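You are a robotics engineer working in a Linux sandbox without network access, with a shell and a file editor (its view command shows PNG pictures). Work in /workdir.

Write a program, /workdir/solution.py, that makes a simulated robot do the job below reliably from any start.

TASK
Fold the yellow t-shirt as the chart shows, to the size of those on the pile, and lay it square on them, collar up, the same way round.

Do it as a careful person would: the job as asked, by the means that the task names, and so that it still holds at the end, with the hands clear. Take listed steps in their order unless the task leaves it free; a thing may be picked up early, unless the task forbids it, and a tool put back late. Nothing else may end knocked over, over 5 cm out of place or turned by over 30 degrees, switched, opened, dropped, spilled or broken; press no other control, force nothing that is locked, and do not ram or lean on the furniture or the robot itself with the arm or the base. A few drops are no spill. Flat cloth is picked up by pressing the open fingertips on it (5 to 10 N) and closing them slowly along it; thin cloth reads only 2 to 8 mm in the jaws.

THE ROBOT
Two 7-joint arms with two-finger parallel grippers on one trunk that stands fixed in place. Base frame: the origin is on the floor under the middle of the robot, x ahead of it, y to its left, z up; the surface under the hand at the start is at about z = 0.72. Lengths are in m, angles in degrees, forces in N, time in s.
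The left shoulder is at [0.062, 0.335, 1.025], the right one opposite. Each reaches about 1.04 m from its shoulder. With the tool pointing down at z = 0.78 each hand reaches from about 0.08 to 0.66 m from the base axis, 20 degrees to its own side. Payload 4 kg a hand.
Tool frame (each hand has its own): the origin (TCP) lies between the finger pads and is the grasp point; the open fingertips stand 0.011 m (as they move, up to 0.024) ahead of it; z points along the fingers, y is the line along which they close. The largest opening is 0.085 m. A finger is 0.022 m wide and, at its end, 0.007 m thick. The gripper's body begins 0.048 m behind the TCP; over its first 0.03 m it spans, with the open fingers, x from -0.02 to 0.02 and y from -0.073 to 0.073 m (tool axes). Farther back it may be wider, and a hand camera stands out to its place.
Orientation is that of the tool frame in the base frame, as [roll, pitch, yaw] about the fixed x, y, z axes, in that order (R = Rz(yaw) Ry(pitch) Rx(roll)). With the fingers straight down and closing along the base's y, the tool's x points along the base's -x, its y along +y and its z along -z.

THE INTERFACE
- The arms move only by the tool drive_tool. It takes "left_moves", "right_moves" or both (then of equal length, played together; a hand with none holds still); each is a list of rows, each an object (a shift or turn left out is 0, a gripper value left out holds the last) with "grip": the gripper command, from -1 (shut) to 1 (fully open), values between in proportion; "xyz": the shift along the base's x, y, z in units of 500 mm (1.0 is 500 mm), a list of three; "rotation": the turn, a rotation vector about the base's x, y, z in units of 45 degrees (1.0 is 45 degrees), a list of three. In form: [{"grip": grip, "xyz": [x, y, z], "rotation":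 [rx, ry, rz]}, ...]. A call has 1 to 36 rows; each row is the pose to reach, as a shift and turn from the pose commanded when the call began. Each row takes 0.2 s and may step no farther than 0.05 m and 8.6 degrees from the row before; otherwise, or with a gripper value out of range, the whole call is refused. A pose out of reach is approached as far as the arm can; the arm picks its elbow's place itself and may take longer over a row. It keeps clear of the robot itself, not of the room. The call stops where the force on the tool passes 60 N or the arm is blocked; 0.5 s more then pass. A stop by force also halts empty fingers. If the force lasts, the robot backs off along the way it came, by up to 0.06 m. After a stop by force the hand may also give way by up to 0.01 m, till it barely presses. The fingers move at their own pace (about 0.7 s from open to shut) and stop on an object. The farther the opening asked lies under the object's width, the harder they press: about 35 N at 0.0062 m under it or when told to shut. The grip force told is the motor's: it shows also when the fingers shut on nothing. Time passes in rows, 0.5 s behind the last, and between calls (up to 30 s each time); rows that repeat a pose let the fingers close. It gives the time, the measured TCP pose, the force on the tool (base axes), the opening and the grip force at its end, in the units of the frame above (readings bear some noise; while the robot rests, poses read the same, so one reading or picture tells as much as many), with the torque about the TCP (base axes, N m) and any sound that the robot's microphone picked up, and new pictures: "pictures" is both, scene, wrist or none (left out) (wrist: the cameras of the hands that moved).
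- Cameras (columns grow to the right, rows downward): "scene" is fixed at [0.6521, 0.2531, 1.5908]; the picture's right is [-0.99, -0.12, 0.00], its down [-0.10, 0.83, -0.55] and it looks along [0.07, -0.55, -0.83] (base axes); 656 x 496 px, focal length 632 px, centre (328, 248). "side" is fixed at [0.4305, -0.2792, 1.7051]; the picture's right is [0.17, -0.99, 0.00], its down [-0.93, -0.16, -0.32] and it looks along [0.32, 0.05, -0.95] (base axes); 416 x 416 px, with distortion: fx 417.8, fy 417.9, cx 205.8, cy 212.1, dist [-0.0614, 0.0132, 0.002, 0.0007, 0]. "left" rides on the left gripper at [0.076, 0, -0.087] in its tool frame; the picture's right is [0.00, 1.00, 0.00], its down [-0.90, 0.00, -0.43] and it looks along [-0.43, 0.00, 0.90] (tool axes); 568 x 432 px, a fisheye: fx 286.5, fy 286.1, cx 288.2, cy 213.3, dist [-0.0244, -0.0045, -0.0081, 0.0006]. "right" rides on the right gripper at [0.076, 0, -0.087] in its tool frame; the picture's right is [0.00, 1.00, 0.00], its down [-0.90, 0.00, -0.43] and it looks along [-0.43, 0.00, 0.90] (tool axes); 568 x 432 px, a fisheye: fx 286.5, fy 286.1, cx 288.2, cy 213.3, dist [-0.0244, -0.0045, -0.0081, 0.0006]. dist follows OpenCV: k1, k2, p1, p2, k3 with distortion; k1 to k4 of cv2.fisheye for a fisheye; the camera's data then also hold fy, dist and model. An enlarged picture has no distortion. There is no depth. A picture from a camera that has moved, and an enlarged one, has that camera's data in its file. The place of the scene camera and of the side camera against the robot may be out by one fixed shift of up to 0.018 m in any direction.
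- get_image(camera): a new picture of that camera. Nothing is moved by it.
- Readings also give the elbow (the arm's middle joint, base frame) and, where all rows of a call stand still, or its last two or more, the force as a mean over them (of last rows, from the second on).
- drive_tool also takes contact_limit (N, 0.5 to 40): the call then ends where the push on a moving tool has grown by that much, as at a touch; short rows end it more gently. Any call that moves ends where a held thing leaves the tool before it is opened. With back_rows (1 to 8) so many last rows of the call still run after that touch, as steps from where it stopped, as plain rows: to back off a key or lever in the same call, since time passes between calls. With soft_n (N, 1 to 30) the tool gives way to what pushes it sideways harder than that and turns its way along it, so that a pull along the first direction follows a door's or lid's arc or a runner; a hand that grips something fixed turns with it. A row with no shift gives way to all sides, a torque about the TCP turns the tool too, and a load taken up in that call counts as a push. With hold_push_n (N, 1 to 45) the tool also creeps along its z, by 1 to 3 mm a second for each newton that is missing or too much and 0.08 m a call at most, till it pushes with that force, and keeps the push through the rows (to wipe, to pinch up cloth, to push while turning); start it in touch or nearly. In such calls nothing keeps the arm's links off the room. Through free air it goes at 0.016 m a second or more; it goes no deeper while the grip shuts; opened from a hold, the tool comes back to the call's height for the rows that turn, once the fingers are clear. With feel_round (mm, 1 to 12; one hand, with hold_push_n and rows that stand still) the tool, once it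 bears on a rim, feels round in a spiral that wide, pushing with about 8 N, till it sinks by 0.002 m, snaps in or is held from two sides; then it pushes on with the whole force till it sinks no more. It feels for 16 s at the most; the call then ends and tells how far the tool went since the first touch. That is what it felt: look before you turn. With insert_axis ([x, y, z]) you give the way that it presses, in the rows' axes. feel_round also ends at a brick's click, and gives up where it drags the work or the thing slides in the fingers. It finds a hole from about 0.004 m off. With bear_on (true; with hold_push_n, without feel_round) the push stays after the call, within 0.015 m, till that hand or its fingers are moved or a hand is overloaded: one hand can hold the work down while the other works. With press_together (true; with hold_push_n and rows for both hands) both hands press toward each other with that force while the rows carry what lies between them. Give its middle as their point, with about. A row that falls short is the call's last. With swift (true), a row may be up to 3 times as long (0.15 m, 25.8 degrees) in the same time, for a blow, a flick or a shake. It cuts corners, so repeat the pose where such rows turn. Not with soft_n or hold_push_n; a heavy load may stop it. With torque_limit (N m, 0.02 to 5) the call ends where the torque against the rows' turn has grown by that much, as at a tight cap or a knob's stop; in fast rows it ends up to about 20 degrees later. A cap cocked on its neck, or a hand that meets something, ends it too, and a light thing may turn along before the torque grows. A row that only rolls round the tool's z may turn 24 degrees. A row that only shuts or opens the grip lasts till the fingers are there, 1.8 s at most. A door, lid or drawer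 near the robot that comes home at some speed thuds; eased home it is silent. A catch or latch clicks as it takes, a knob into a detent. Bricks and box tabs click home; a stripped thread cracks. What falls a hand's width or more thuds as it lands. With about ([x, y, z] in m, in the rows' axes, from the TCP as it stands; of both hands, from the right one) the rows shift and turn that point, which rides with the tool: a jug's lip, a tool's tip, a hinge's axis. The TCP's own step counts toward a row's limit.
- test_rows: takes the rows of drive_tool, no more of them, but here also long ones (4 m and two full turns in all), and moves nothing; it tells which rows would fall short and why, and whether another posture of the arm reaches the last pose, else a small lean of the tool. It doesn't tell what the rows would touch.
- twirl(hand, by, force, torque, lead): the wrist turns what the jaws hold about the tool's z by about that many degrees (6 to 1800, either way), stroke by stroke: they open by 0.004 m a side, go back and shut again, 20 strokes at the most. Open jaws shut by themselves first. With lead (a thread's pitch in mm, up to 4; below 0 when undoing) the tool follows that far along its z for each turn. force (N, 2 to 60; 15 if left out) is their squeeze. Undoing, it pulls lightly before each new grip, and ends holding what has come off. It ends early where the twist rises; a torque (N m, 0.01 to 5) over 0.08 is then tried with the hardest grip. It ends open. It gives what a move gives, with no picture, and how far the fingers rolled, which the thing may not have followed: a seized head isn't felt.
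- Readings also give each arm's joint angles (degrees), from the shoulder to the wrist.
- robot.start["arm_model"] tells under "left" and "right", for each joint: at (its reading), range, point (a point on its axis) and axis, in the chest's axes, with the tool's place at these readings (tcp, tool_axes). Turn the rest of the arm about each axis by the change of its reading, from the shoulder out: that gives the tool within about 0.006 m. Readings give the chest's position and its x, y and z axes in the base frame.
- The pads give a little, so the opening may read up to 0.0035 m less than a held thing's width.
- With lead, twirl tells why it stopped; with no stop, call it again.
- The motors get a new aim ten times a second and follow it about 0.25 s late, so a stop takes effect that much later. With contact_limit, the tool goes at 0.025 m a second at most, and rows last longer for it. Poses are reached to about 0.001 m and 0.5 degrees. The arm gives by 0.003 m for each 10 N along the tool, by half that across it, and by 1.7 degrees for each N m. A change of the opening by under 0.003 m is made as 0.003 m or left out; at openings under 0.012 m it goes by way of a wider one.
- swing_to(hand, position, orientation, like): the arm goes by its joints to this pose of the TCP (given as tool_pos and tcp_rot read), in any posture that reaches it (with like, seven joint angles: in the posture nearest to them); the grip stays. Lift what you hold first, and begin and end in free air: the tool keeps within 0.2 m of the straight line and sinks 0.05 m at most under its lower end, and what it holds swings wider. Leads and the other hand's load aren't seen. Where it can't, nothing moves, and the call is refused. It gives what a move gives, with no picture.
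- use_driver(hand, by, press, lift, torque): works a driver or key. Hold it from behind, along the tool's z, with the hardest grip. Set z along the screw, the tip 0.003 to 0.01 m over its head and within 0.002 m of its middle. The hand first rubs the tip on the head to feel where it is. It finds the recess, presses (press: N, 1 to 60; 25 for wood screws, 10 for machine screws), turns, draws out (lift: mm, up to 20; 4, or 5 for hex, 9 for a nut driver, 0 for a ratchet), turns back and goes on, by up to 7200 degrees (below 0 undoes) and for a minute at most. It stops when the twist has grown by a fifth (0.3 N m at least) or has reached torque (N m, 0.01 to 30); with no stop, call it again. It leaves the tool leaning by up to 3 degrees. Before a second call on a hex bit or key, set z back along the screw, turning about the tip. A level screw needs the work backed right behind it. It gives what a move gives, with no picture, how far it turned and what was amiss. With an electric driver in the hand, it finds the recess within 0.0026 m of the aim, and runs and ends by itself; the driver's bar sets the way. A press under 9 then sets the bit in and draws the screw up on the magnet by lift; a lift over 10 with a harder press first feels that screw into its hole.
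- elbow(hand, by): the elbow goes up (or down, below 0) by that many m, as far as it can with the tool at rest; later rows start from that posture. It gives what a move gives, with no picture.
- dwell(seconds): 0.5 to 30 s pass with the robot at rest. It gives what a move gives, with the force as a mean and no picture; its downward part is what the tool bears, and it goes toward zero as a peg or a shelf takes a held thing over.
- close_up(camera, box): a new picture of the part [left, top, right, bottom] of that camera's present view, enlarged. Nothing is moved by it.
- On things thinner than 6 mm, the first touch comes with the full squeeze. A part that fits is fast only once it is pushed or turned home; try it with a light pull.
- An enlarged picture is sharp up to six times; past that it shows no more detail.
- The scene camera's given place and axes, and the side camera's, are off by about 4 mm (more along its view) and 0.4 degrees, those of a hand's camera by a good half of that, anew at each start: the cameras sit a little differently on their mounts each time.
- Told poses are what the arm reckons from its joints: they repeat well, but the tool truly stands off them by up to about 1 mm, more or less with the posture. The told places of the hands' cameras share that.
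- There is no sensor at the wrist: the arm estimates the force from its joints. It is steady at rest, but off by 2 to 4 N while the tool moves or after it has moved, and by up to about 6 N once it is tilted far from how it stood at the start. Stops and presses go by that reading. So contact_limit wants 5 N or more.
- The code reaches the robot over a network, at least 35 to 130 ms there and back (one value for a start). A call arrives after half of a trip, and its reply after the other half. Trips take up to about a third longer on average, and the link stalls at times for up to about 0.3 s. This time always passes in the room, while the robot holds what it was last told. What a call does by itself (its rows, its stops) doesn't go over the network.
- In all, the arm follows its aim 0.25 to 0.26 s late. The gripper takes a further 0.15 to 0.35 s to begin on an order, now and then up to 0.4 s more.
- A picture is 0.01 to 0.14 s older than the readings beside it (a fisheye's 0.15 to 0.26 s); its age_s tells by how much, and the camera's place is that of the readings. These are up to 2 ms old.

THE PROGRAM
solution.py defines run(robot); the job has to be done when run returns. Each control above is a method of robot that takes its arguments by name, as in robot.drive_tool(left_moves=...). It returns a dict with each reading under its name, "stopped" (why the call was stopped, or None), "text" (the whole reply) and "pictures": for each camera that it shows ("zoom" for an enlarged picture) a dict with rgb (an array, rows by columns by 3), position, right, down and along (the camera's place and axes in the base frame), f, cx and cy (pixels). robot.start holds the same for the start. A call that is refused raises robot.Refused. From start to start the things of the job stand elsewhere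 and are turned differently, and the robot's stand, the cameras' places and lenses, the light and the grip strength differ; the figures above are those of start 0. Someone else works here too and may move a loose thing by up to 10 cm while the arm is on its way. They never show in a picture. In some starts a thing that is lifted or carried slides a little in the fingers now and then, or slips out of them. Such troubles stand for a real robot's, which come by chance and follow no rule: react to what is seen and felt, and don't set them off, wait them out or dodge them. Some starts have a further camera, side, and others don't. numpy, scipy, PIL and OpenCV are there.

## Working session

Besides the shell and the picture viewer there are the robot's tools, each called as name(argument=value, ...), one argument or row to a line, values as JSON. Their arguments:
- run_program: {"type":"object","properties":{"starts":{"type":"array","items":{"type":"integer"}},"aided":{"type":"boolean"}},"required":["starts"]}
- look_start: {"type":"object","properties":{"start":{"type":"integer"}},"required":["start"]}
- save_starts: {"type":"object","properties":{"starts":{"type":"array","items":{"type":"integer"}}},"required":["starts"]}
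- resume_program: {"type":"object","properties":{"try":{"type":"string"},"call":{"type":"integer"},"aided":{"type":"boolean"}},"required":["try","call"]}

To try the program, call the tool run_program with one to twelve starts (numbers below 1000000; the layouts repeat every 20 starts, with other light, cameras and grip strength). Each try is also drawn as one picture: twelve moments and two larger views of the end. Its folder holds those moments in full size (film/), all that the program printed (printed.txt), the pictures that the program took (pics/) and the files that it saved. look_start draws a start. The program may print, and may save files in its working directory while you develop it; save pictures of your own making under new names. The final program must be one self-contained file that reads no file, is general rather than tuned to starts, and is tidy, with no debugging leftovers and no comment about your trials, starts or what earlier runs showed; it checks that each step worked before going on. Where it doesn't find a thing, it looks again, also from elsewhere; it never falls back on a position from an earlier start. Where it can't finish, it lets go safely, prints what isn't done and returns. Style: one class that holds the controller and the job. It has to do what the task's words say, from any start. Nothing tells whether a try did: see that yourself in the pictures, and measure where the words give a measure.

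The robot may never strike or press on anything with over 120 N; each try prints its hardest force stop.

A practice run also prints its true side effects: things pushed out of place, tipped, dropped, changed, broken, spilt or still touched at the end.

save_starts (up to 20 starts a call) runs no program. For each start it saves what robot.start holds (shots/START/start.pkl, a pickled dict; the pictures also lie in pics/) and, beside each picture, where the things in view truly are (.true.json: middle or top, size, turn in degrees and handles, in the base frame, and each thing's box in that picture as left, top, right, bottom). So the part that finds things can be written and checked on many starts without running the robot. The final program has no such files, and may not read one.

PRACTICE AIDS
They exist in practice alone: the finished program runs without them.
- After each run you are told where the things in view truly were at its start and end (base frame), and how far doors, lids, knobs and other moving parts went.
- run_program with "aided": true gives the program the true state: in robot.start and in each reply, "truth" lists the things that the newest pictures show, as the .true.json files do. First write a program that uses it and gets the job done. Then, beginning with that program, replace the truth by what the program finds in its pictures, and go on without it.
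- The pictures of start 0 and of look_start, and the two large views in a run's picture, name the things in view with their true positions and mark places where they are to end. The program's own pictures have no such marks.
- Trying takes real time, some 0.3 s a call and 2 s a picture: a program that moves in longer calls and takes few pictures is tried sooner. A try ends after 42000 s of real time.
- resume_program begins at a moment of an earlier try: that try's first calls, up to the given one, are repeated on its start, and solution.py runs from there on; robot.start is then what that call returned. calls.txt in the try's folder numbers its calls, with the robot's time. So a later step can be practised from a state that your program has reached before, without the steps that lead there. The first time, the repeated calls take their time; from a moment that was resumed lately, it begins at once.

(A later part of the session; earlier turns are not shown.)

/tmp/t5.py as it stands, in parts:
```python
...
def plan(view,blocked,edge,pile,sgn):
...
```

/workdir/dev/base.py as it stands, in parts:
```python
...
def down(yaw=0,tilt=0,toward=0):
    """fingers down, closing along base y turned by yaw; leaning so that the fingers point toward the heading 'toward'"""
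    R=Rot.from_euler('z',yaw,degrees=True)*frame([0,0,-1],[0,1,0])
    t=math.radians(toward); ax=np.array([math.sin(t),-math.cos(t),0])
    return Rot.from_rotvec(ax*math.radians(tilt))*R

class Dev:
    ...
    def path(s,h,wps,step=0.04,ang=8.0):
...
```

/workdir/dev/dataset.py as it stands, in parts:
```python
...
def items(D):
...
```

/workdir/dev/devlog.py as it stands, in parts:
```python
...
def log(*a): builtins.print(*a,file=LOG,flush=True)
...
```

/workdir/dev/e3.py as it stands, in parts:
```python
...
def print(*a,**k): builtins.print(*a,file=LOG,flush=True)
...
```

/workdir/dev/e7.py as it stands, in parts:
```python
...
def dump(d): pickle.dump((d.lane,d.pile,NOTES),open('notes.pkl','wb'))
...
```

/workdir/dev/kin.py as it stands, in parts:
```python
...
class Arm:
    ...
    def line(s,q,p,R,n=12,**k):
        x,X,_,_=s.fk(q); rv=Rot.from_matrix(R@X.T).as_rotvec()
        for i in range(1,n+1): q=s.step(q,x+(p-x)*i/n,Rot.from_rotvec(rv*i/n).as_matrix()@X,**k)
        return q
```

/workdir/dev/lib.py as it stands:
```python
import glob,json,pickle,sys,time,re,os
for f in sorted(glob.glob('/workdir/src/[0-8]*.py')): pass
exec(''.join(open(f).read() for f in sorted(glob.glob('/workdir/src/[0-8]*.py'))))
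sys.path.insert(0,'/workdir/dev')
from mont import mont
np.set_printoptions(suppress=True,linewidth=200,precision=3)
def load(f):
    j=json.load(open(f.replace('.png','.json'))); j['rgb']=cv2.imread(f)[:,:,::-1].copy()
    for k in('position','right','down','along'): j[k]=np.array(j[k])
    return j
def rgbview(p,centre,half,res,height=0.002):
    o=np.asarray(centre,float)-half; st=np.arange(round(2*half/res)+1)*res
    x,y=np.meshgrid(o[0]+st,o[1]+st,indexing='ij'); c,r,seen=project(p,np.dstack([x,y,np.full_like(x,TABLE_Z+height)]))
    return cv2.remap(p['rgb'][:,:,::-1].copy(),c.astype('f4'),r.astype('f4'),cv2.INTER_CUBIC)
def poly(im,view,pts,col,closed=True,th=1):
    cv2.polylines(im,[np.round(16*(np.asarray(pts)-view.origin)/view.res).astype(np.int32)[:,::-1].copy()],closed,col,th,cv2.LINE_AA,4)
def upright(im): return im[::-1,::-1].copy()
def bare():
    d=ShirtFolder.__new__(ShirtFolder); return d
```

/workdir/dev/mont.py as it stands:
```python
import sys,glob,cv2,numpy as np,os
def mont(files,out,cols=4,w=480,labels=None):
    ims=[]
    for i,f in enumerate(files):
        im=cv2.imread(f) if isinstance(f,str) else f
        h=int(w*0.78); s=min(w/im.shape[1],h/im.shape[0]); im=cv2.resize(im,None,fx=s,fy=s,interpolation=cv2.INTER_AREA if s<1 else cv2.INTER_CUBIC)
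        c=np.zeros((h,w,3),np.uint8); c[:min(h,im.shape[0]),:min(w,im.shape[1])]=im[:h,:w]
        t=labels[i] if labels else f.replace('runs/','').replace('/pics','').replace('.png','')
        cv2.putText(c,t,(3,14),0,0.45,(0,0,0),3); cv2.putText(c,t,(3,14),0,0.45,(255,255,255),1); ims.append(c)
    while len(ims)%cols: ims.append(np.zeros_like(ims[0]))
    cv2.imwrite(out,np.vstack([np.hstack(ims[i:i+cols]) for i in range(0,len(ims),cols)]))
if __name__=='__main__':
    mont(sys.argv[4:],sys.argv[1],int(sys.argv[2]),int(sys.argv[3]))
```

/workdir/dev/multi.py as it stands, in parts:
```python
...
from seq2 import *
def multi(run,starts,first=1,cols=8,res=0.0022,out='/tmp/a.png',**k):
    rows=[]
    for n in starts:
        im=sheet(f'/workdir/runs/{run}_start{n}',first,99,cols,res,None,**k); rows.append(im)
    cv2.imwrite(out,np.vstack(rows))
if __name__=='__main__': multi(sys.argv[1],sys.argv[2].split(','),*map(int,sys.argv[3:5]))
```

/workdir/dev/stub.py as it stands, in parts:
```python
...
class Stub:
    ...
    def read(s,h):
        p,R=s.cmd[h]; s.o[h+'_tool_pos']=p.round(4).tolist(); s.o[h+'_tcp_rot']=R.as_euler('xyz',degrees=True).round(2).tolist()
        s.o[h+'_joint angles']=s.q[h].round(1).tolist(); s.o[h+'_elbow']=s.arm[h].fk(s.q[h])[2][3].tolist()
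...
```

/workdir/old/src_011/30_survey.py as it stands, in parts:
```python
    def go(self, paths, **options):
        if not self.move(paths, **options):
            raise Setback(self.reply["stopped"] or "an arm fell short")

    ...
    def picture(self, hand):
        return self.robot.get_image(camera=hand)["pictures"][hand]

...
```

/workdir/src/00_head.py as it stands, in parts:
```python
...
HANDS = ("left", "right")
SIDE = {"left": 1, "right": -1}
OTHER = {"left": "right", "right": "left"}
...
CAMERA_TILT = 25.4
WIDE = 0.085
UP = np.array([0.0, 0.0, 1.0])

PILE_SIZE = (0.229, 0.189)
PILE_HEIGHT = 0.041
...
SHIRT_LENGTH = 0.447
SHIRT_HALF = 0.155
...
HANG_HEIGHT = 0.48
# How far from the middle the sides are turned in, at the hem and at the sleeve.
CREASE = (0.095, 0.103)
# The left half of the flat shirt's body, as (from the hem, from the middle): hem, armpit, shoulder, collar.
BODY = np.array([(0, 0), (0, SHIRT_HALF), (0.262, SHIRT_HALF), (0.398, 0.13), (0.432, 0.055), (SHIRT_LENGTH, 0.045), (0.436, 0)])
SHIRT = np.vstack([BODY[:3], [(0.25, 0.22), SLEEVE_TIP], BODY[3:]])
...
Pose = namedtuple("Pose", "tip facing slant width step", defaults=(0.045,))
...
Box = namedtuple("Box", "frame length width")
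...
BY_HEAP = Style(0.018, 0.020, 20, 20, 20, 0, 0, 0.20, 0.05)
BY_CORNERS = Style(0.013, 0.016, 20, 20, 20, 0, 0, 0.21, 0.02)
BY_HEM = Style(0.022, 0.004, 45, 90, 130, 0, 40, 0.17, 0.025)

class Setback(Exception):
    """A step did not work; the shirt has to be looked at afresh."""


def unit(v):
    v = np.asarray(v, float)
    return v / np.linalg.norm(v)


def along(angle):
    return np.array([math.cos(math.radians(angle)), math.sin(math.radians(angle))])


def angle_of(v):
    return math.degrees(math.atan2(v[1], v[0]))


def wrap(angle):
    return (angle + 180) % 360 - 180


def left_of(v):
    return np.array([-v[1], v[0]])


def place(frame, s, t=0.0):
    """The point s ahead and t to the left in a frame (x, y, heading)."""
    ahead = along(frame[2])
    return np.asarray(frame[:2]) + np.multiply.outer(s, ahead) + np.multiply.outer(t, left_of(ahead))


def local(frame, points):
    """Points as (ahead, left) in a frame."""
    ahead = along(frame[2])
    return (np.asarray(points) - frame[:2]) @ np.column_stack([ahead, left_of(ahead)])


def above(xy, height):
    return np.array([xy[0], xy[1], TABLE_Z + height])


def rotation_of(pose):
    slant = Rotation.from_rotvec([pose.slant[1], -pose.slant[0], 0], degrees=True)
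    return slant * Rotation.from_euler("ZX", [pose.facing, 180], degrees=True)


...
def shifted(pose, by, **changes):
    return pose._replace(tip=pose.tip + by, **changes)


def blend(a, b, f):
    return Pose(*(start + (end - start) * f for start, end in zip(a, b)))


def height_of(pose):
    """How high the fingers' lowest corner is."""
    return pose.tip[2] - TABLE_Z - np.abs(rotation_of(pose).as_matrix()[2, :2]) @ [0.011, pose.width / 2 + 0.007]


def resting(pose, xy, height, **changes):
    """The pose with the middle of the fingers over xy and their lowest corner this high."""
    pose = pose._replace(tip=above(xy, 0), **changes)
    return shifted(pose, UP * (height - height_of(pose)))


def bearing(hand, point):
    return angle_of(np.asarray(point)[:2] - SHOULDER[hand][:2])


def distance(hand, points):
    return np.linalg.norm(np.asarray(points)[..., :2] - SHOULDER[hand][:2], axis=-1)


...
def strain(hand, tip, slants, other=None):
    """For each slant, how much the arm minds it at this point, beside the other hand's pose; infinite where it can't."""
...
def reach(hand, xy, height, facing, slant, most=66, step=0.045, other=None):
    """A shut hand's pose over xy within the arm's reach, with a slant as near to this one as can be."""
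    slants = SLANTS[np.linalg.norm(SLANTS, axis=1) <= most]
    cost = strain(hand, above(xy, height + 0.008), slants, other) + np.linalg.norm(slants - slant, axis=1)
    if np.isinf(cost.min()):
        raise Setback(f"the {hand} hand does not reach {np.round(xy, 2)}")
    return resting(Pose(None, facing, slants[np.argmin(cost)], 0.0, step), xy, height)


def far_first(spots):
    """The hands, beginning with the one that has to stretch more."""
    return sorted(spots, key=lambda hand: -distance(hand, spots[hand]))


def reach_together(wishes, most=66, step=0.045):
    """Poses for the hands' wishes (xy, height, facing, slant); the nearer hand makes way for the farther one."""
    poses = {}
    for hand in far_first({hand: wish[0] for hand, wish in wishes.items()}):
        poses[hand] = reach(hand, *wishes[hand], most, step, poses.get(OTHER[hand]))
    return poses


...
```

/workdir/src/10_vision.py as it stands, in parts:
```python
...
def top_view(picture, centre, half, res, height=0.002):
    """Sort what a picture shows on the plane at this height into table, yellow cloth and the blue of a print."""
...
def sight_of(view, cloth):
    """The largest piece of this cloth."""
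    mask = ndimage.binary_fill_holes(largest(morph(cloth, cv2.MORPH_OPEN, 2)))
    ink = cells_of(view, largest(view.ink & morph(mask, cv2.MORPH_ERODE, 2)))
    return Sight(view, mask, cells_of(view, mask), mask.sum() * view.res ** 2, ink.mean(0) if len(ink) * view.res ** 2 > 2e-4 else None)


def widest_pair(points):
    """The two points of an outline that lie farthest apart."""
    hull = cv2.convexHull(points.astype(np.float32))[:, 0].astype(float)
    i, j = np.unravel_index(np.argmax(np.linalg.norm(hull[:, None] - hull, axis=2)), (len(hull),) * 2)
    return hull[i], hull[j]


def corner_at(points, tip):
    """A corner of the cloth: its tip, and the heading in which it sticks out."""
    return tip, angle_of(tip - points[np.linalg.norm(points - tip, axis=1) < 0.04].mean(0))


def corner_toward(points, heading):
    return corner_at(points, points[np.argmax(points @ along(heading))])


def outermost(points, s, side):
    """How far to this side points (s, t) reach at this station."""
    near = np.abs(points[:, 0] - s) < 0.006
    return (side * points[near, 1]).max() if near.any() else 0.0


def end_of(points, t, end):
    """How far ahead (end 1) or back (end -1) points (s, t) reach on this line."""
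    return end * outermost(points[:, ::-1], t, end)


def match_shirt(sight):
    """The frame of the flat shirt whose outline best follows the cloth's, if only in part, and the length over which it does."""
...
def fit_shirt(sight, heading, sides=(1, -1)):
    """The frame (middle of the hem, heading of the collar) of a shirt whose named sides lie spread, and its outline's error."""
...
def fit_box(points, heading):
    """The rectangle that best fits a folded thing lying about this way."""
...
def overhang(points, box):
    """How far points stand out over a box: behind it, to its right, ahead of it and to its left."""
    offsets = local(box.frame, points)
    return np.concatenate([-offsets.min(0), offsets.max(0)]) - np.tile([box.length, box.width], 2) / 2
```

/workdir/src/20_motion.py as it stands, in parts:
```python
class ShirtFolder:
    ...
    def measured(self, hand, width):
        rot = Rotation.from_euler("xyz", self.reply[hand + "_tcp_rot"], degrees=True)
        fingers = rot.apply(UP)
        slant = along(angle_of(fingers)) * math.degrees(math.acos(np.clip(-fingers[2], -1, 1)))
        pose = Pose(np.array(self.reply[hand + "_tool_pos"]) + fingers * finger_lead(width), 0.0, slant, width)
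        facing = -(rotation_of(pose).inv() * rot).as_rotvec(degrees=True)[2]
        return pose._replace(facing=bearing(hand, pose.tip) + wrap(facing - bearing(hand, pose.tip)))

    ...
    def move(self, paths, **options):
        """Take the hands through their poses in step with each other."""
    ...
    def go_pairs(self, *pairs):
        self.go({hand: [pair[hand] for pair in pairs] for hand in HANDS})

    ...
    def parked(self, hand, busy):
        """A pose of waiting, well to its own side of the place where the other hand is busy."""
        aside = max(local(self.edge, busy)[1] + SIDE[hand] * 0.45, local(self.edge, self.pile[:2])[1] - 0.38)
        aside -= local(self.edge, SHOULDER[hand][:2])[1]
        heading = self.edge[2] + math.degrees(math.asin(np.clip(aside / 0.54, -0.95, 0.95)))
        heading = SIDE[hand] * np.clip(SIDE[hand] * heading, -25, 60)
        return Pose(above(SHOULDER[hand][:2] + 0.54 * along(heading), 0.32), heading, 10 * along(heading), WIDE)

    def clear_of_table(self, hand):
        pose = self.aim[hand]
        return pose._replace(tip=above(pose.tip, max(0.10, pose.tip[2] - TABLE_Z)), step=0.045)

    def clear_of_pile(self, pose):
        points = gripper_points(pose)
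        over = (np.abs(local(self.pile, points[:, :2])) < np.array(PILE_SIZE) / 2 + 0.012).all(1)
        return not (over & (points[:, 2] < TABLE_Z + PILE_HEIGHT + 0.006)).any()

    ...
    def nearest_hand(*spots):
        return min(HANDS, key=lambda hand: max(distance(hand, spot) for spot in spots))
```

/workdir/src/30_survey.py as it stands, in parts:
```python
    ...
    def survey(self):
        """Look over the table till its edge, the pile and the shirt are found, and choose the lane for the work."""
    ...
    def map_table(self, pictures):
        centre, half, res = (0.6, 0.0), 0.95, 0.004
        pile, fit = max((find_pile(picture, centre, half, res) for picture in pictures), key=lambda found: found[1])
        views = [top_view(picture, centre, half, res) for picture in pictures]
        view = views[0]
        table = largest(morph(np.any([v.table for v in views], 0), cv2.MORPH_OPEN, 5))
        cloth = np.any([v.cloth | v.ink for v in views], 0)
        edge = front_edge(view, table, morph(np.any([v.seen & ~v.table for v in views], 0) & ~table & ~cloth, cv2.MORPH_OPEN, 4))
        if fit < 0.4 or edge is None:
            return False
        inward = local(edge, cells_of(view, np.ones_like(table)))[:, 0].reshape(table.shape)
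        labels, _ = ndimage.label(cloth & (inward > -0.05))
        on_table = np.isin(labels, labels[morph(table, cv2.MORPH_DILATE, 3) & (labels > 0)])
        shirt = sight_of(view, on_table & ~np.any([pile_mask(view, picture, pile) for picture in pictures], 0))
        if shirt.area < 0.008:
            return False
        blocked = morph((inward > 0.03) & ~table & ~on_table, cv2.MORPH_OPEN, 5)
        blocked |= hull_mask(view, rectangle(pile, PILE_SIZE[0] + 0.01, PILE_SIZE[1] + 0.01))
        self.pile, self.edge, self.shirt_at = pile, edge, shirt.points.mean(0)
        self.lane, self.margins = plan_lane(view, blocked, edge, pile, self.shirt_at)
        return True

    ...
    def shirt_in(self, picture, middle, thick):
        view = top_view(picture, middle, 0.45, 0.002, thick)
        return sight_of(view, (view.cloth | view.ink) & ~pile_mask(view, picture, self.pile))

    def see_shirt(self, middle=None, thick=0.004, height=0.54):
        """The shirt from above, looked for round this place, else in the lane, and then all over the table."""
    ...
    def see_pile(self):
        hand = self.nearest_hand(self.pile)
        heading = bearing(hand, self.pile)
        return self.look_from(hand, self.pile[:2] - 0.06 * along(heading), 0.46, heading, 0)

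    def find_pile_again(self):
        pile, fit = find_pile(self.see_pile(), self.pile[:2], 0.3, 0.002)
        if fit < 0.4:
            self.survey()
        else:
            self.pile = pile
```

```bash
cd /workdir; python3 - <<'E'
p='src/00_head.py'; s=open(p).read()
s=s.replace('''# How far from the middle the sides are turned in, at the hem and at the sleeve.
CREASE = (0.095, 0.103)
''','''CREASE = 0.092
''')
s=s.replace('''def above(xy, height):''','''def mirrored(frame, point):
    """A point's mirror image across the line that runs ahead in a frame."""
    return place(frame, *local(frame, point) * (1, -1))


def above(xy, height):''')
s=s.replace('''class Setback(Exception):
    """A step did not work; the shirt has to be looked at afresh."""
''','''class Setback(Exception):
    """A step did not work; the shirt has to be looked at afresh."""


class Miss(Setback):
    """The fingers closed without the cloth, which still lies much as it did."""


class OutOfReach(Setback):
    """No pose was found for a step, so nothing has moved."""
''')
s=s.replace('raise Setback(f"the {hand} hand does not reach','raise OutOfReach(f"the {hand} hand does not reach')
s=s.replace('''WIDE = 0.085
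''','''WIDE = 0.085
PRESS = 0.0007
''')
open(p,'w').write(s)
p='src/30_survey.py'; s=open(p).read().replace('fit < 0.4','fit < 0.5'); open(p,'w').write(s)
E
cat > src/40_spread.py <<'E'

    # ---- taking hold of cloth and letting go ----

    def holds(self, hand):
        return self.aim[hand].width == 0 and self.reply[hand + "_grip_width"] > 0.0012

    def check_holds(self, hands=HANDS):
        if not all(self.holds(hand) for hand in hands):
            raise Setback("the cloth has slipped out of the fingers")

    def straddle(self, hand, spot, outward, facing, tilt, thick=0.0, draw=0.004, width=0.04, turns=48, floor=0.0, other=None):
        """The poses, open and shut, of a pinch with one finger on the cloth at this spot and the other outward of it."""
        tilts = np.arange(-36, 67, 2)
        options = []
        for turned in range(-turns, turns + 1, 8):
            out = along(facing + turned + math.copysign(90, wrap(outward - facing)))
            slants = np.outer(tilts, along(facing + turned)) - out * math.degrees(math.asin(thick / width))
            costs = strain(hand, above(spot + out * width / 2, floor + 0.008), slants, other) + np.abs(tilts - tilt) / 3 + abs(turned) / 2
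            options += [(cost, facing + turned, slant, out) for cost, slant in zip(costs, slants) if np.isfinite(cost)]
        for _, facing, slant, out in sorted(options, key=lambda option: option[0]):
            pose = resting(Pose(None, facing, slant, width), spot + out * width / 2, floor - PRESS)
            if floor >= PILE_HEIGHT or self.clear_of_pile(pose):
                return pose, resting(pose, spot + out * draw, floor - PRESS, width=0.0)
        raise OutOfReach(f"the {hand} hand has no room to pinch the cloth")

    def straddles(self, wishes, **options):
        """Pinches for the hands' wishes (spot, outward, facing, tilt); the nearer hand makes way for the farther one."""
        grips = {}
        for hand in far_first({hand: wish[0] for hand, wish in wishes.items()}):
            grips[hand] = self.straddle(hand, *wishes[hand], other=grips.get(OTHER[hand], [None])[0], **options)
        return grips

    def approach(self, poses):
        """Bring these hands to just above these poses, and the other one out of the way."""
        paths = {hand: [self.clear_of_table(hand), shifted(pose, UP * 0.10), shifted(pose, UP * 0.055), shifted(pose, UP * 0.03)]
                 for hand, pose in poses.items()}
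        for hand in set(HANDS) - set(poses):
            paths[hand] = [self.clear_of_table(hand), self.parked(hand, poses[OTHER[hand]].tip[:2])]
        self.go(paths)

    def pinch(self, grips, strokes=5):
        """Set the open fingertips on the cloth and close them along it."""
        self.approach({hand: grip[0] for hand, grip in grips.items()})
        rows = {}
        for hand, (opened, shut) in grips.items():
            self.aim[hand] = self.measured(hand, opened.width)
            sway = np.append(along(opened.facing), 0) * 0.0015
            rows[hand] = [shifted(opened, UP * 0.01), shifted(opened, UP * 0.003), opened]
            rows[hand] += [shifted(blend(opened, shut, min(1, k / strokes)), sway * (k % 2)) for k in range(1, strokes + 3)]
        self.go(rows)
        if not all(self.holds(hand) for hand in grips):
            self.let_go()
            raise Miss("the fingers have missed the cloth")

    @staticmethod
    def letting_go(hand, pose, away, stroke=0.04, other=None):
        """Poses that open the fingers a little and stroke the cloth's edge down in this direction."""
        way = ((0.002, 0), (0.004, 0), (0.006, 0), (stroke / 2, 0.001), (stroke, 0.004), (stroke + 0.005, 0.04))
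        slant = reach(hand, pose.tip[:2] + away * stroke, height_of(pose), pose.facing, pose.slant, other=other).slant
        return [resting(pose, pose.tip[:2] + away * back, height_of(pose) + rise, width=0.028, step=0.045,
                        slant=pose.slant + (slant - pose.slant) * min(1, back / stroke)) for back, rise in way]

    def let_go(self):
        """Lower whatever the hands hold up into the lane, and open them."""
        for hand in HANDS:
            self.aim[hand] = self.measured(hand, self.aim[hand].width)
        shut = [hand for hand in HANDS if self.aim[hand].width == 0]
        if any(self.holds(hand) and height_of(self.aim[hand]) > 0.08 for hand in shut):
            for pair in (self.pair(0.3, 0.3, 0.11, 35), self.pair(0.06, 0.05, 0.11, 25)):
                self.move({hand: [pair[hand]] for hand in shut})
        self.move({hand: [shifted(self.aim[hand], UP * rise, width=0.04) for rise in (0.004, 0.008, 0.012, 0.016, 0.05)]
                   for hand in HANDS})

    # ---- spreading the shirt ----

    def pair(self, s, height, half, tilt, toe_in=20, lean=0, step=0.045):
        """Poses of both hands side by side in the lane."""
        heading = self.lane[2]
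        return {hand: reach(hand, place(self.lane, s, side * half), height, heading - side * toe_in,
                            tilt * along(heading - side * 20) + lean * along(heading - side * 90), 100, step) for hand, side in SIDE.items()}

    def corner_grips(self, corners, style, deeper):
        """Pinches for the corners (tip, heading) that the hands are to take."""
        across = corners.get("left", (0,))[0] - corners.get("right", (0,))[0] if len(corners) == 2 else left_of(along(self.lane[2]))
        heading = self.lane[2] + np.clip(wrap(angle_of(across) - 90 - self.lane[2]), -20, 20)
        wishes = {}
        for hand, (tip, sticking_out) in corners.items():
            facing = heading - SIDE[hand] * style.toe_in
            flank = math.copysign(90, wrap(sticking_out - facing))
            askew = wrap(sticking_out - facing - flank)
            facing += askew - np.clip(askew, -55, 55)
            spot = tip - (style.inset + deeper) * along(sticking_out) - style.draw * along(facing + flank)
            wishes[hand] = spot, facing + flank, facing, 25 if np.linalg.norm(across) < 0.2 else 10
        return self.straddles(wishes, draw=style.draw)

    def hold_up(self, style):
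        """Lift the shirt clear of the table and draw it taut between the hands; gives half their distance."""
        left, right = (self.aim[hand].tip[:2] for hand in HANDS)
        s = local(self.lane, (left + right) / 2)[0]
        half = np.clip(np.linalg.norm(left - right) / 2 - 0.008, 0.07, style.widest - 0.005)
        toe_in = style.hang_toe_in
        self.go_pairs({hand: shifted(self.aim[hand], UP * 0.06, step=0.03) for hand in HANDS},
                      self.pair((s + 0.25) / 2, 0.25, half, 30, (toe_in + 20) / 2), self.pair(0.25, HANG_HEIGHT, half, 45, toe_in),
                      self.pair(0.25, HANG_HEIGHT + 0.002, half, 45, toe_in))
        self.check_holds()
        slack = self.move({hand: [pose] for hand, pose in self.pair(0.25, HANG_HEIGHT, style.widest, 45, toe_in).items()}, contact_limit=5)
        self.check_holds()
        return np.linalg.norm(self.aim["left"].tip - self.aim["right"].tip) / 2 - (0 if slack else 0.008)

    def lay_down(self, half, style, drop=0.015):
        """Draw the hanging shirt toward the robot onto the table, and let go of it near the start of the lane."""
        for half in np.arange(half, 0.06, -0.01):
            last = self.pair(style.end, drop, half, 30, style.last_toe_in, style.lean, step=0.02)
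            release = {hand: self.letting_go(hand, last[hand], -along(self.lane[2] - SIDE[hand] * style.splay)) for hand in HANDS}
            if all(self.clear_of_pile(pose) for hand in HANDS for pose in release[hand]):
                break

        def descent(far):
            return [self.pair(far, HANG_HEIGHT, half, 45, style.hang_toe_in), self.pair(far - 0.015, HANG_HEIGHT - 0.05, half, 45, style.hang_toe_in),
                    self.pair((far + style.end) / 2, 0.23, half, 35, (style.hang_toe_in + style.last_toe_in) / 2, style.lean)]

        way = first_possible(descent, np.arange(SHIRT_LENGTH + 0.05, 0.2, -0.01))
        way += [self.pair(style.end + 0.04, drop + 0.03, half, 30, style.last_toe_in, style.lean), last]
        self.go({hand: [pair[hand] for pair in way] + release[hand] for hand in HANDS})

    def side_by_side(self, a, b):
        """The ways to share two corners between the hands."""
        apart = local(self.lane, a[0])[1] - local(self.lane, b[0])[1]
        ways = [dict(zip(HANDS, order)) for order in ((a, b), (b, a))[::1 if apart > 0 else -1]]
        return ways if abs(apart) < 0.1 else ways[:1]

    def known_holds(self, shirt, points):
        """Where the shirt's outline can be made out: the holds that lead to its hanging by the hem, front toward the robot."""
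        frame, fit = match_shirt(shirt)
        hem = {side: corner_toward(points, frame[2] + side * 135) for side in (1, -1)}
        top = {side: corner_toward(points, frame[2] + side * 60) for side in (1, -1)}
        has_hem = {side: np.linalg.norm(hem[side][0] - place(frame, 0, side * SHIRT_HALF)) < 0.04 for side in hem}
        has_top = {side: (local(frame, top[side][0]) * (1, side) > (0.2, 0.1)).all() for side in top}
        if fit < (0.45 if all(has_hem.values()) else 0.52):
            return
        print_may_hide = local(frame, shirt.points)[:, 0].max() < 0.4
        face_up = shirt.ink is not None or (print_may_hide and abs(wrap(frame[2] - self.lane[2])) > 90)
        turn = abs(wrap(frame[2] + 180 * face_up - self.lane[2]))
        by_hem, by_top = ({hand: ends[-side if face_up else side] for hand, side in SIDE.items()} for ends in (hem, top))
        if turn < 110:
            if all(has_hem.values()) and (face_up or turn > 50):
                yield BY_HEM, by_hem
            if all(has_top.values()):
                yield BY_CORNERS, by_top
            if all(has_hem.values()):
                yield BY_CORNERS, by_hem
        for side in (1, -1):
            if has_hem[side] and has_top[side]:
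                yield from ((BY_CORNERS, corners) for corners in self.side_by_side(hem[side], top[side]))

    def holds_for(self, shirt, last):
        """The ways (style, corner for each hand) to take the shirt next, the most promising first."""
        on_table = local(self.edge, shirt.points)[:, 0] > -0.03
        points = shirt.points[on_table & (np.minimum(*(distance(hand, shirt.points) for hand in HANDS)) < 0.97)]
        if len(points) < 500:
            return
        heading = self.lane[2]
        if last is BY_HEAP:
            ahead = points @ along(heading)
            yield BY_CORNERS, {"left": corner_toward(points[ahead < ahead.min() + 0.2], heading + 85), "right": corner_toward(points, heading - 130)}
        yield from self.known_holds(shirt, points)
        if last is not None:
            lowest = corner_toward(points, heading)
            opposite = corner_at(points, points[np.argmax(np.linalg.norm(points - lowest[0], axis=1))])
            yield from ((BY_CORNERS, corners) for corners in self.side_by_side(lowest, opposite))
        ends = [corner_at(points, tip) for tip in widest_pair(points)]
        yield from ((BY_HEAP, corners) for corners in self.side_by_side(*ends))
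        for end in ends:
            yield BY_HEAP, {self.nearest_hand(end[0]): end}

    def choose_hold(self, shirt, last, misses):
        """The best hold that the hands can take; after misses a deeper one, and then the next best."""
        possible = []
        for style, corners in self.holds_for(shirt, last):
            try:
                possible.append((style, first_possible(lambda deeper: self.corner_grips(corners, style, deeper),
                                                       0.01 * (misses % 2) + np.array([0, 0.012, 0.024]))))
            except OutOfReach:
                continue
            if len(possible) > misses // 2:
                break
        if not possible:
            raise OutOfReach("the hands do not reach the shirt")
        return possible[misses // 2 % len(possible)]

    def lies_ready(self, shirt, leeway):
        """The shirt's frame if it lies flat and face down in the lane, else None."""
        frame, error = fit_shirt(shirt, self.lane[2])
        outline = local(frame, shirt.points)
        whole = all(outermost(outline, 0.07, side) > 0.135 and (side * outline[:, 1]).max() > 0.18 for side in (1, -1))
        in_lane = abs(wrap(frame[2] - self.lane[2])) < 18 and np.linalg.norm(frame[:2] - self.lane[:2]) < 0.08
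        return frame if shirt.ink is None and error < 0.008 + leeway and whole and in_lane and self.hem_of(outline) < 0.07 else None

    @staticmethod
    def hem_of(outline):
        return np.median([end_of(outline, t, -1) for t in np.linspace(-0.11, 0.11, 7)])

    def smooth_hem(self, frame, hem):
        """Stroke a hem that has turned up flat again with the open fingertips."""
        touches = self.straddles({hand: (place(frame, hem + 0.045, side * 0.04), frame[2] + side * 90, frame[2], 20)
                                  for hand, side in SIDE.items()}, width=WIDE, floor=0.004)
        self.approach({hand: touch[0] for hand, touch in touches.items()})
        back = np.append(-along(frame[2]), 0)
        self.go({hand: [shifted(touch[0], back * way + UP * rise, step=0.02) for way, rise in ((0, 0), (0.085, 0), (0.095, 0.018))]
                 for hand, touch in touches.items()})

    def spread(self, shirt):
        """Hang the shirt by two corners and lay it out, by better ones each time, till it lies flat and face down."""
        last, misses = None, 0
        for lay in range(MOST_LAYS):
            frame = self.lies_ready(shirt, 0.0003 * lay) if last is not None else None
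            if frame is not None:
                hem = self.hem_of(local(frame, shirt.points))
                if hem > 0.024:
                    self.smooth_hem(frame, hem)
                    shirt = self.see_shirt()
                return fit_shirt(shirt, frame[2])[0], shirt
            style, grips = self.choose_hold(shirt, last, misses)
            try:
                self.pinch(grips, 4 if style.draw > 0.01 else 5)
                if len(grips) == 1:
                    self.move({hand: [shifted(self.aim[hand], UP * 0.25)] for hand in grips})
                    raise Setback("only one hand reaches the shirt")
                self.lay_down(self.hold_up(style), style)
                last, misses = style, 0
            except Miss:
                misses += 1
            except Setback:
                self.let_go()
                last, misses = None, 0
            shirt = self.see_shirt(shirt.points.mean(0) if misses and last is None else None)
        raise Setback("the shirt would not lie flat")
E
cat > src/50_fold.py <<'E'

    # ---- folding ----

    def arch(self, starts, goals, lies, stroke=0.04):
        """The hands' ways in an arch to these goals and heights, and their ways for letting go and stroking the edge down."""
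        ways = {hand: goals[hand] - starts[hand].tip[:2] for hand in goals}
        count = 2 * max(4, *(math.ceil(np.linalg.norm(way) / 0.052) for way in ways.values()))
        last = reach_together({hand: (goals[hand], lies[hand], start.facing, start.slant) for hand, start in starts.items()})
        pairs = [reach_together({hand: (start.tip[:2] + ways[hand] * (1 - math.cos(math.pi * f)) / 2,
                                        max(height_of(start), 0) * (1 - f) + lies[hand] * f + 0.4 * np.linalg.norm(ways[hand]) * math.sin(math.pi * f),
                                        start.facing, start.slant + (last[hand].slant - start.slant) * f)
                                 for hand, start in starts.items()}, 80) for f in np.linspace(0, 1, count + 1)[1:]]
        releases = {}
        for hand in far_first(goals):
            releases[hand] = self.letting_go(hand, pairs[-1][hand], unit(ways[hand]), min(stroke, 0.3 * np.linalg.norm(ways[hand])),
                                             releases.get(OTHER[hand], [None])[-1])
        return {hand: [pair[hand] for pair in pairs] for hand in goals}, releases

    def carry_over(self, paths, releases):
        self.go(paths)
        self.check_holds(paths)
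        self.go(releases)

    @staticmethod
    def loose_ends(outline, side):
        """The hem's corner and the sleeve's end, where they lie outside this side's crease: (s, |t|, length hidden in pleats)."""
        outside = outline[side * outline[:, 1] > CREASE + 0.024]
        ends = []
        if (outside[:, 0] < 0.12).any():
            s = outside[:, 0].min() + 0.018
            ends.append((s, outermost(outline, s + 0.01, side), 0))
        sleeve = outside[outside[:, 0] > 0.23]
        if len(sleeve):
            cuff = sleeve[side * sleeve[:, 1] > (side * sleeve[:, 1]).max() - 0.02, 0]
            s = max(cuff.max() - 0.016, cuff.mean())
            t = outermost(outline, s, side)
            ends.append((s, t, 0.4 * max(0.238 - t, 0) if t > 0.18 else 0))
        return ends

    def plan_side(self, frame, ends, side, lie, bite):
        """The pinches and ways, with the least slant of the hands, that lay these loose ends over onto the back."""
        crease = np.append(place(frame, 0, side * CREASE), frame[2])
        plans = []
        for hands in (HANDS, HANDS[::-1]):
            wishes, goals, lies = {}, {}, {}
            for hand, (s, t, hidden) in zip(hands, ends):
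                wishes[hand] = place(frame, s, side * (t - bite)), frame[2] + side * 90, frame[2], 20 if s < 0.2 else 10
                goals[hand] = mirrored(crease, place(frame, s, side * (t + hidden - min(bite, t - CREASE - 0.01))))
                lies[hand] = 0.01 if s < 0.2 else lie
            try:
                grips = self.straddles(wishes, turns=48 if bite < 0.04 else 88)
                ways = self.arch({hand: grip[1] for hand, grip in grips.items()}, goals, lies)
            except OutOfReach:
                continue
            plans.append((sum(np.linalg.norm(way[i].slant) ** 2 for way in ways[0].values() for i in (0, -1)), grips, ways))
        if not plans:
            raise OutOfReach("the hands do not reach a side of the shirt")
        return min(plans, key=lambda plan: plan[0])[1:]

    def fold_side(self, frame, shirt, side, lie):
        """Take one side by its sleeve and its hem, and lay it over onto the back."""
        for tries in range(4):
            ends = self.loose_ends(local(frame, shirt.points), side)
            if not ends:
                return shirt
            grips, ways = first_possible(lambda bite: self.plan_side(frame, ends, side, lie, bite), 0.006 * tries + np.array([0.022, 0.032, 0.044]))
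            try:
                self.pinch(grips)
                self.carry_over(*ways)
            except Miss:
                pass
            except Setback:
                self.let_go()
            shirt = self.see_shirt(thick=0.007)
        raise Setback("a side would not stay folded")

    def fold_sides(self, frame, shirt):
        """Fold both sides in; gives the strip's box and its sight."""
        shirt = self.fold_side(frame, shirt, -1, 0.012)
        shirt = self.fold_side(fit_shirt(shirt, frame[2], (1,))[0], shirt, 1, 0.02)
        strip = fit_box(shirt.points, frame[2])
        if abs(strip.width - 0.184) > 0.022 or strip.length < 0.34 or shirt.ink is not None:
            raise Setback("the sides are not folded to the pile's width")
        return strip, shirt

    def take_end(self, frame, spots, outward, thick, width, floor=0.0):
        """Pinch an end of the folded shirt at two spots, with the hands leaning apart."""
        far = far_first(spots)[0]
        self.pinch(self.straddles({hand: (spots[hand], outward, frame[2] - SIDE[far] * 90, 26 if hand == far else -14) for hand in HANDS},
                                  thick=thick, width=width, floor=floor), 6)

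    def collar_end(self, frame, top):
        """Where the middle of the strip's collar end lies, seen from a hand that holds the hem up over it."""
        expected = place(frame, top)
        hand = far_first({hand: self.aim[hand].tip for hand in HANDS})[0]
        outline = local(frame, self.shirt_in(self.picture(hand), expected, 0.008).points)
        ahead = outline[np.abs(outline[:, 1]) < 0.06, 0].max(initial=-1)
        chest = outline[np.abs(outline[:, 0] - ahead + 0.08) < 0.04, 1]
        if abs(ahead - top) > 0.04 or abs(np.ptp(chest) - 2 * CREASE) > 0.035:
            return expected
        return place(frame, ahead, np.mean(np.percentile(chest, [3, 97])))

    def fold_hem(self, frame, shirt, bite, pull=0.17):
        """Draw the strip a little toward the robot by its hem, and lay the hem up to the collar."""
        outline = local(frame, shirt.points)
        top = outline[np.abs(outline[:, 1]) < 0.06, 0].max() - pull
        across = {hand: side * 0.06 for hand, side in SIDE.items()}
        held = {hand: end_of(outline, t, -1) + bite for hand, t in across.items()}
        self.take_end(frame, {hand: place(frame, held[hand], across[hand]) for hand in HANDS}, frame[2] + 180, 0.004, 0.045)
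        drawn = {hand: place(frame, np.mean(list(held.values())) - pull, across[hand]) for hand in HANDS}
        starts = reach_together({hand: (drawn[hand], 0.02, self.aim[hand].facing, self.aim[hand].slant) for hand in HANDS}, step=0.025)

        def ways(collar):
            heading = angle_of(collar - (drawn["left"] + drawn["right"]) / 2)
            crease = np.append(collar - (PILE_SIZE[0] - 0.006) * along(heading), heading + 90)
            return self.arch(starts, {hand: mirrored(crease, drawn[hand]) for hand in HANDS}, dict.fromkeys(HANDS, 0.024))

        self.go({hand: [starts[hand], *path[:len(path) // 2]] for hand, path in ways(place(frame, top))[0].items()})
        paths, releases = ways(self.collar_end(frame, top))
        self.carry_over({hand: path[len(path) // 2:] for hand, path in paths.items()}, releases)

    @staticmethod
    def check_packet(packet, shirt):
        sticking_out = overhang(shirt.points, packet) - (0, 0, 0.018, 0)
        if abs(packet.length - 0.21) > 0.022 or abs(packet.width - 0.186) > 0.021 or sticking_out.max() > 0.015:
            raise Setback("the shirt is not folded square and to the pile's size")

    def fold(self, frame, shirt):
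        """Fold the shirt that lies spread in this frame; gives the packet's box."""
        strip, shirt = self.fold_sides(frame, shirt)
        for bite in (0.026, 0.032, 0.038):
            try:
                self.fold_hem(strip.frame, shirt, bite)
            except Miss:
                shirt = self.see_shirt(thick=0.007)
                strip = fit_box(shirt.points, strip.frame[2])
                continue
            shirt = self.see_shirt(thick=0.012)
            packet = fit_box(shirt.points, strip.frame[2])
            self.check_packet(packet, shirt)
            return packet
        raise Setback("the hem could not be picked up")

    # ---- turning it over onto the pile ----

    def turning_place(self):
        """The frame for the packet, collar toward the robot, at which both hands best reach its far corners."""
        best = (np.inf,)
        for middle in place(self.lane, *(grid.ravel() for grid in np.meshgrid(np.arange(0.08, 0.25, 0.01), np.arange(-0.15, 0.16, 0.01)))):
            beside_pile = np.linalg.norm(np.maximum(np.abs(local(self.pile, middle)) - np.array(PILE_SIZE) / 2, 0))
            cramped = max(0.17 - beside_pile, 0) + max(0.15 - local(self.edge, middle)[0], 0)
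            for heading in range(-30, 31, 5):
                wrists = [distance(hand, place((*middle, heading), 0.11, SIDE[hand] * 0.24)) for hand in HANDS]
                cost = max(wrists) + 0.02 * (heading / 30) ** 2 + 10 * cramped
                if cost < best[0]:
                    best = (cost, np.append(middle, heading + 180))
        return best[1]

    def press_and_turn(self, frame, goal):
        """Press the open fingertips on the packet and turn it on the table till its frame is the goal."""
        hand = self.nearest_hand(frame, goal)
        turn = 1.04 * wrap(goal[2] - frame[2])
        facing = bearing(hand, frame) - turn / 4
        lean = reach(hand, frame[:2], 0.02, facing, np.zeros(2)).slant
        start = Pose(above(frame, 0.028), facing, along(facing) * np.linalg.norm(lean), WIDE)
        self.approach({hand: start})
        self.move({hand: [resting(start, frame, 0.004)]}, contact_limit=5)
        pressed = self.aim[hand]._replace(tip=np.append(goal[:2], self.aim[hand].tip[2]), slant=np.zeros(2), step=0.012)
        self.move({hand: [pressed._replace(facing=facing + turn * share) for share in (0.2, 1)]}, hold_push_n=8)
        self.move({hand: [shifted(self.aim[hand], UP * 0.05, step=0.025)]})

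    def turn_round(self, packet):
        """Bring the packet's collar round toward the robot."""
        goal = self.turning_place()
        for _ in range(3):
            self.press_and_turn(packet.frame, goal)
            packet = self.see_packet(goal)
            if abs(wrap(packet.frame[2] - goal[2])) < 16 and np.linalg.norm(packet.frame[:2] - goal[:2]) < 0.03:
                break
        return packet

    def see_packet(self, frame):
        shirt = self.see_shirt(frame[:2], 0.012, 0.45)
        packet = fit_box(shirt.points, frame[2])
        self.check_packet(packet, shirt)
        return packet

    def carry_to_pile(self, packet, ahead, floor, bite, offset):
        """Lift the packet by its fold, and draw it down onto the pile so that it lands face up, collar first."""
        grips = dict(self.aim)
        held = local(ahead, (grips["left"].tip[:2] + grips["right"].tip[:2]) / 2)[0]
        half = np.linalg.norm(grips["left"].tip[:2] - grips["right"].tip[:2]) / 2
        target = np.append(place(self.pile, *offset), self.pile[2])
        hang, near = packet.length + 0.015 - bite, bite - packet.length / 2
        top = PILE_HEIGHT + hang + 0.03

        def both(where, s, height, tilt, step=0.03):
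            inward = {hand: np.clip(-SIDE[hand] * local((0, 0, ahead[2]), grips[hand].slant)[1], 14, 30) for hand in HANDS}
            return reach_together({hand: (place(where, s, side * half), height, grips[hand].facing + where[2] - ahead[2],
                                          place((0, 0, where[2]), tilt, -side * inward[hand])) for hand, side in SIDE.items()}, 100, step)

        def descent(far):
            return [both(target, far, top, 20), both(target, far - 0.008, PILE_HEIGHT + hang - 0.02, 20),
                    both(target, (far + near) / 2, PILE_HEIGHT + hang * 0.54, 30), both(target, near + 0.03, PILE_HEIGHT + 0.05, 35),
                    both(target, near, PILE_HEIGHT + 0.008, 35, 0.015)]

        way = first_possible(descent, np.arange(packet.length / 2 + 0.025, 0, -0.01))
        self.go_pairs(both(ahead, 0.88 * held, floor + 0.04, 0, 0.02), both(ahead, 0, floor + hang * 0.75, 5), both(ahead, -0.3 * held, top, 10),
                      both((ahead + target) / 2, 0.03, top, 15), way[0])
        self.check_holds()
        self.go_pairs(*way[1:])
        self.go({hand: self.letting_go(hand, way[-1][hand], -along(target[2])) for hand in HANDS})

    def turn_over(self, packet):
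        """Take the packet, which lies with its fold away from the robot, onto the pile."""
        for bite in (0.03, 0.036, 0.042):
            ahead = np.append(packet.frame[:2], wrap(packet.frame[2] + 180))
            spots = {hand: place(ahead, packet.length / 2 - bite, side * (packet.width / 2 - 0.026)) for hand, side in SIDE.items()}
            try:
                self.take_end(ahead, spots, ahead[2], 0.01, 0.055)
            except Miss:
                packet = self.see_packet(packet.frame)
                continue
            return self.carry_to_pile(packet, ahead, 0.0, bite, (0, 0))
        raise Setback("the folded shirt could not be picked up")

    def see_stack(self):
        """How far the shirt stands out over the pile (see overhang), and whether its print is on top."""
        view = top_view(self.see_pile(), self.pile[:2], 0.3, 0.002, PILE_HEIGHT + 0.01)
        stack = sight_of(view, view.cloth | view.ink)
        return overhang(stack.points, Box(self.pile, *PILE_SIZE)), stack.ink is not None

    def stack(self, packet):
        packet = self.turn_round(packet)
        self.find_pile_again()
        self.turn_over(packet)
        standing_out, face_up = self.see_stack()
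        return face_up and standing_out.max() < 0.022
E
cat > src/60_job.py <<'E'

    # ---- the job ----

    def work(self):
        trouble = None
        for _ in range(MOST_FOLDINGS):
            try:
                self.survey()
                packet = self.fold(*self.spread(self.see_shirt(self.shirt_at, 0.01, 0.45)))
                if not self.stack(packet):
                    print("Not done: the folded shirt does not lie square on the pile.")
                return
            except Setback as setback:
                trouble = setback
                self.let_go()
        print(f"Not done: the shirt is not folded and on the pile, because {trouble}.")


def run(robot):
    ShirtFolder(robot).work()
E
python3 - <<'E'
p='/workdir/src/00_head.py'; s=open(p).read()
s=s.replace('''def unit(v):''','''def first_possible(plan, choices):
    """The plan for the first of these choices that is within reach."""
    for choice in choices[:-1]:
        try:
            return plan(choice)
        except OutOfReach:
            continue
    return plan(choices[-1])


def unit(v):''')
s=s.replace('''CREASE = 0.092
''','''CREASE = 0.092
MOST_LAYS = 14
MOST_FOLDINGS = 4
''')
open(p,'w').write(s)
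p='/workdir/src/40_spread.py'; s=open(p).read()
s=s.replace('corners.get("left", (0,))[0] - corners.get("right", (0,))[0] if','corners["left"][0] - corners["right"][0] if')
open(p,'w').write(s)
E
cat src/[0-8]*.py > /tmp/all.py; python3 -m py_compile /tmp/all.py && python3 -m pyflakes /tmp/all.py 2>&1 | head
```

```text
python3.13: No module named pyflakes
```

```bash
cd /workdir; cat > dev/dataset.py <<'E'
import sys; sys.path.insert(0,'/workdir/dev')
from lib import *
def items(D):
    txt=open(D+'/log.txt').read(); m=re.search(r'PILE \(([^)]*)\) EDGE \(([^)]*)\) LANE \(([^)]*)\)',txt)
    if not m: return
    pile,edge,L=[np.array(eval(g)) for g in m.groups()]
    T=re.findall(r"TRUTH (\S+) open (\S+) top \S+ own (\[.*\]) neck (\(.*?\))",txt)
    F=sorted(glob.glob(D+'/pics/*.png')); Z=[F[i-1] for i,f in enumerate(F) if 'zoom' in f]
    if len(Z)>len(T): Z=Z[len(Z)-len(T):] if '010_' in D else Z[:len(T)]
    for f,t in zip(Z,T):
        own=np.array([eval(x) for x in eval(t[2])]+[eval(t[3])])
        yield dict(file=f,tag=t[0],lane=L,pile=pile,edge=edge,own=place(L,*own.T),open=float(t[1]))
def folder(it):
    d=bare(); d.lane,d.pile,d.edge=it['lane'],it['pile'],it['edge']; return d
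def sight(it,thick=0.004):
    p=load(it['file']); d=folder(it); return p,d,d.shirt_in(p,place(it['lane'],0.21),thick)
if __name__=='__main__':
    out=[]
    for D in sorted(glob.glob('/workdir/runs/0[0-9][0-9]_start*')):
        if D[-13:].split('/')[-1][:3]<'010' or not os.path.exists(D+'/log.txt'): continue
        out+=list(items(D))
    pickle.dump(out,open('/tmp/items.pkl','wb')); import collections; print(len(out),collections.Counter((i['file'].split('/')[3][:3],i['tag']) for i in out))
E
cat > dev/policy.py <<'E'
import sys; sys.path.insert(0,'/workdir/dev')
from dataset import *
def tile(it,size=(222,214)):
    p,d,sh=sight(it); view=sh.view
    if sh.area<0.02: return None
    last={'heap':None,'H':BY_HEAP}.get(it['tag'],BY_CORNERS); t0=time.time()
    im=rgbview(p,place(it['lane'],0.21),0.45,0.002); im=np.clip(im*(150/np.percentile(im[100:350,100:350,0],80)),0,255).astype('u1')
    px=lambda q:tuple(int(x) for x in ((q-view.origin)/view.res)[::-1])
    fr=d.lies_ready(sh,0) if last else None; f,s=match_shirt(sh)
    if s>0.45: poly(im,view,place(f,*outline(SHIRT)[0].T),(255,255,255),th=1)
    if fr is not None: txt='READY %.0f e%.1f'%(1000*d.hem_of(local(fr,sh.points)),1000*fit_shirt(sh,d.lane[2])[1])
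    else:
        try:
            st,g=d.choose_hold(sh,last,0); txt={BY_HEAP:'heap',BY_HEM:'HEM',BY_CORNERS:'corn'}[st]
            for h,(o,c) in g.items():
                y=rotation_of(o).as_matrix()[:2,1]*0.02; col=(255,0,0) if h=='left' else (0,0,255)
                cv2.line(im,px(o.tip[:2]-y),px(o.tip[:2]+y),col,4)
        except OutOfReach as e: txt='OUT'
    im=cv2.resize(upright(im)[70:-80,70:-70],size,interpolation=cv2.INTER_AREA); cv2.putText(im,'%s %.2f %s'%(it['tag'],s,txt),(2,12),0,0.45,(0,0,0),1)
    cv2.putText(im,it['file'].split('/')[3].replace('_start','/')+' %.1fs'%(time.time()-t0),(2,size[1]-4),0,0.4,(255,255,255),1); return im
def show(I,cols=9):
    ims=[x for x in map(tile,I) if x is not None]
    while len(ims)%cols: ims.append(ims[0]*0)
    cv2.imwrite('/tmp/a.png',np.vstack([np.hstack(ims[i:i+cols]) for i in range(0,len(ims),cols)]))
if __name__=='__main__':
    I=pickle.load(open('/tmp/items.pkl','rb')); show([i for i in I if i['tag'][0] in sys.argv[1] and i['tag'] not in('hem',)])
E
python3 dev/dataset.py; time python3 dev/policy.py FNS
```

```text
155 Counter({('010', 'F45'): 16, ('011', 'H'): 11, ('011', 'N'): 10, ('013', 'F'): 10, ('013', 'H'): 9, ('013', 'N'): 9, ('010', 'H'): 8, ('010', 'N45'): 8, ('011', 'heap'): 8, ('013', 'heap'): 8, ('013', 'side+1'): 8, ('013', 'side-1'): 7, ('013', 'hem'): 7, ('010', 'F30'): 6, ('013', 'yaw'): 6, ('013', 'end'): 5, ('010', 'D30'): 4, ('013', 'pull'): 4, ('011', 'F'): 2, ('010', 'N30'): 1, ('010', 'F50'): 1, ('011', 'S'): 1, ('011', 's-1'): 1, ('011', 'h-1'): 1, ('011', 's+1'): 1, ('011', 'h+1'): 1, ('011', 'hem'): 1, ('011', 'end'): 1})
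real	0m26.310s
user	0m25.939s
sys	0m0.684s
```

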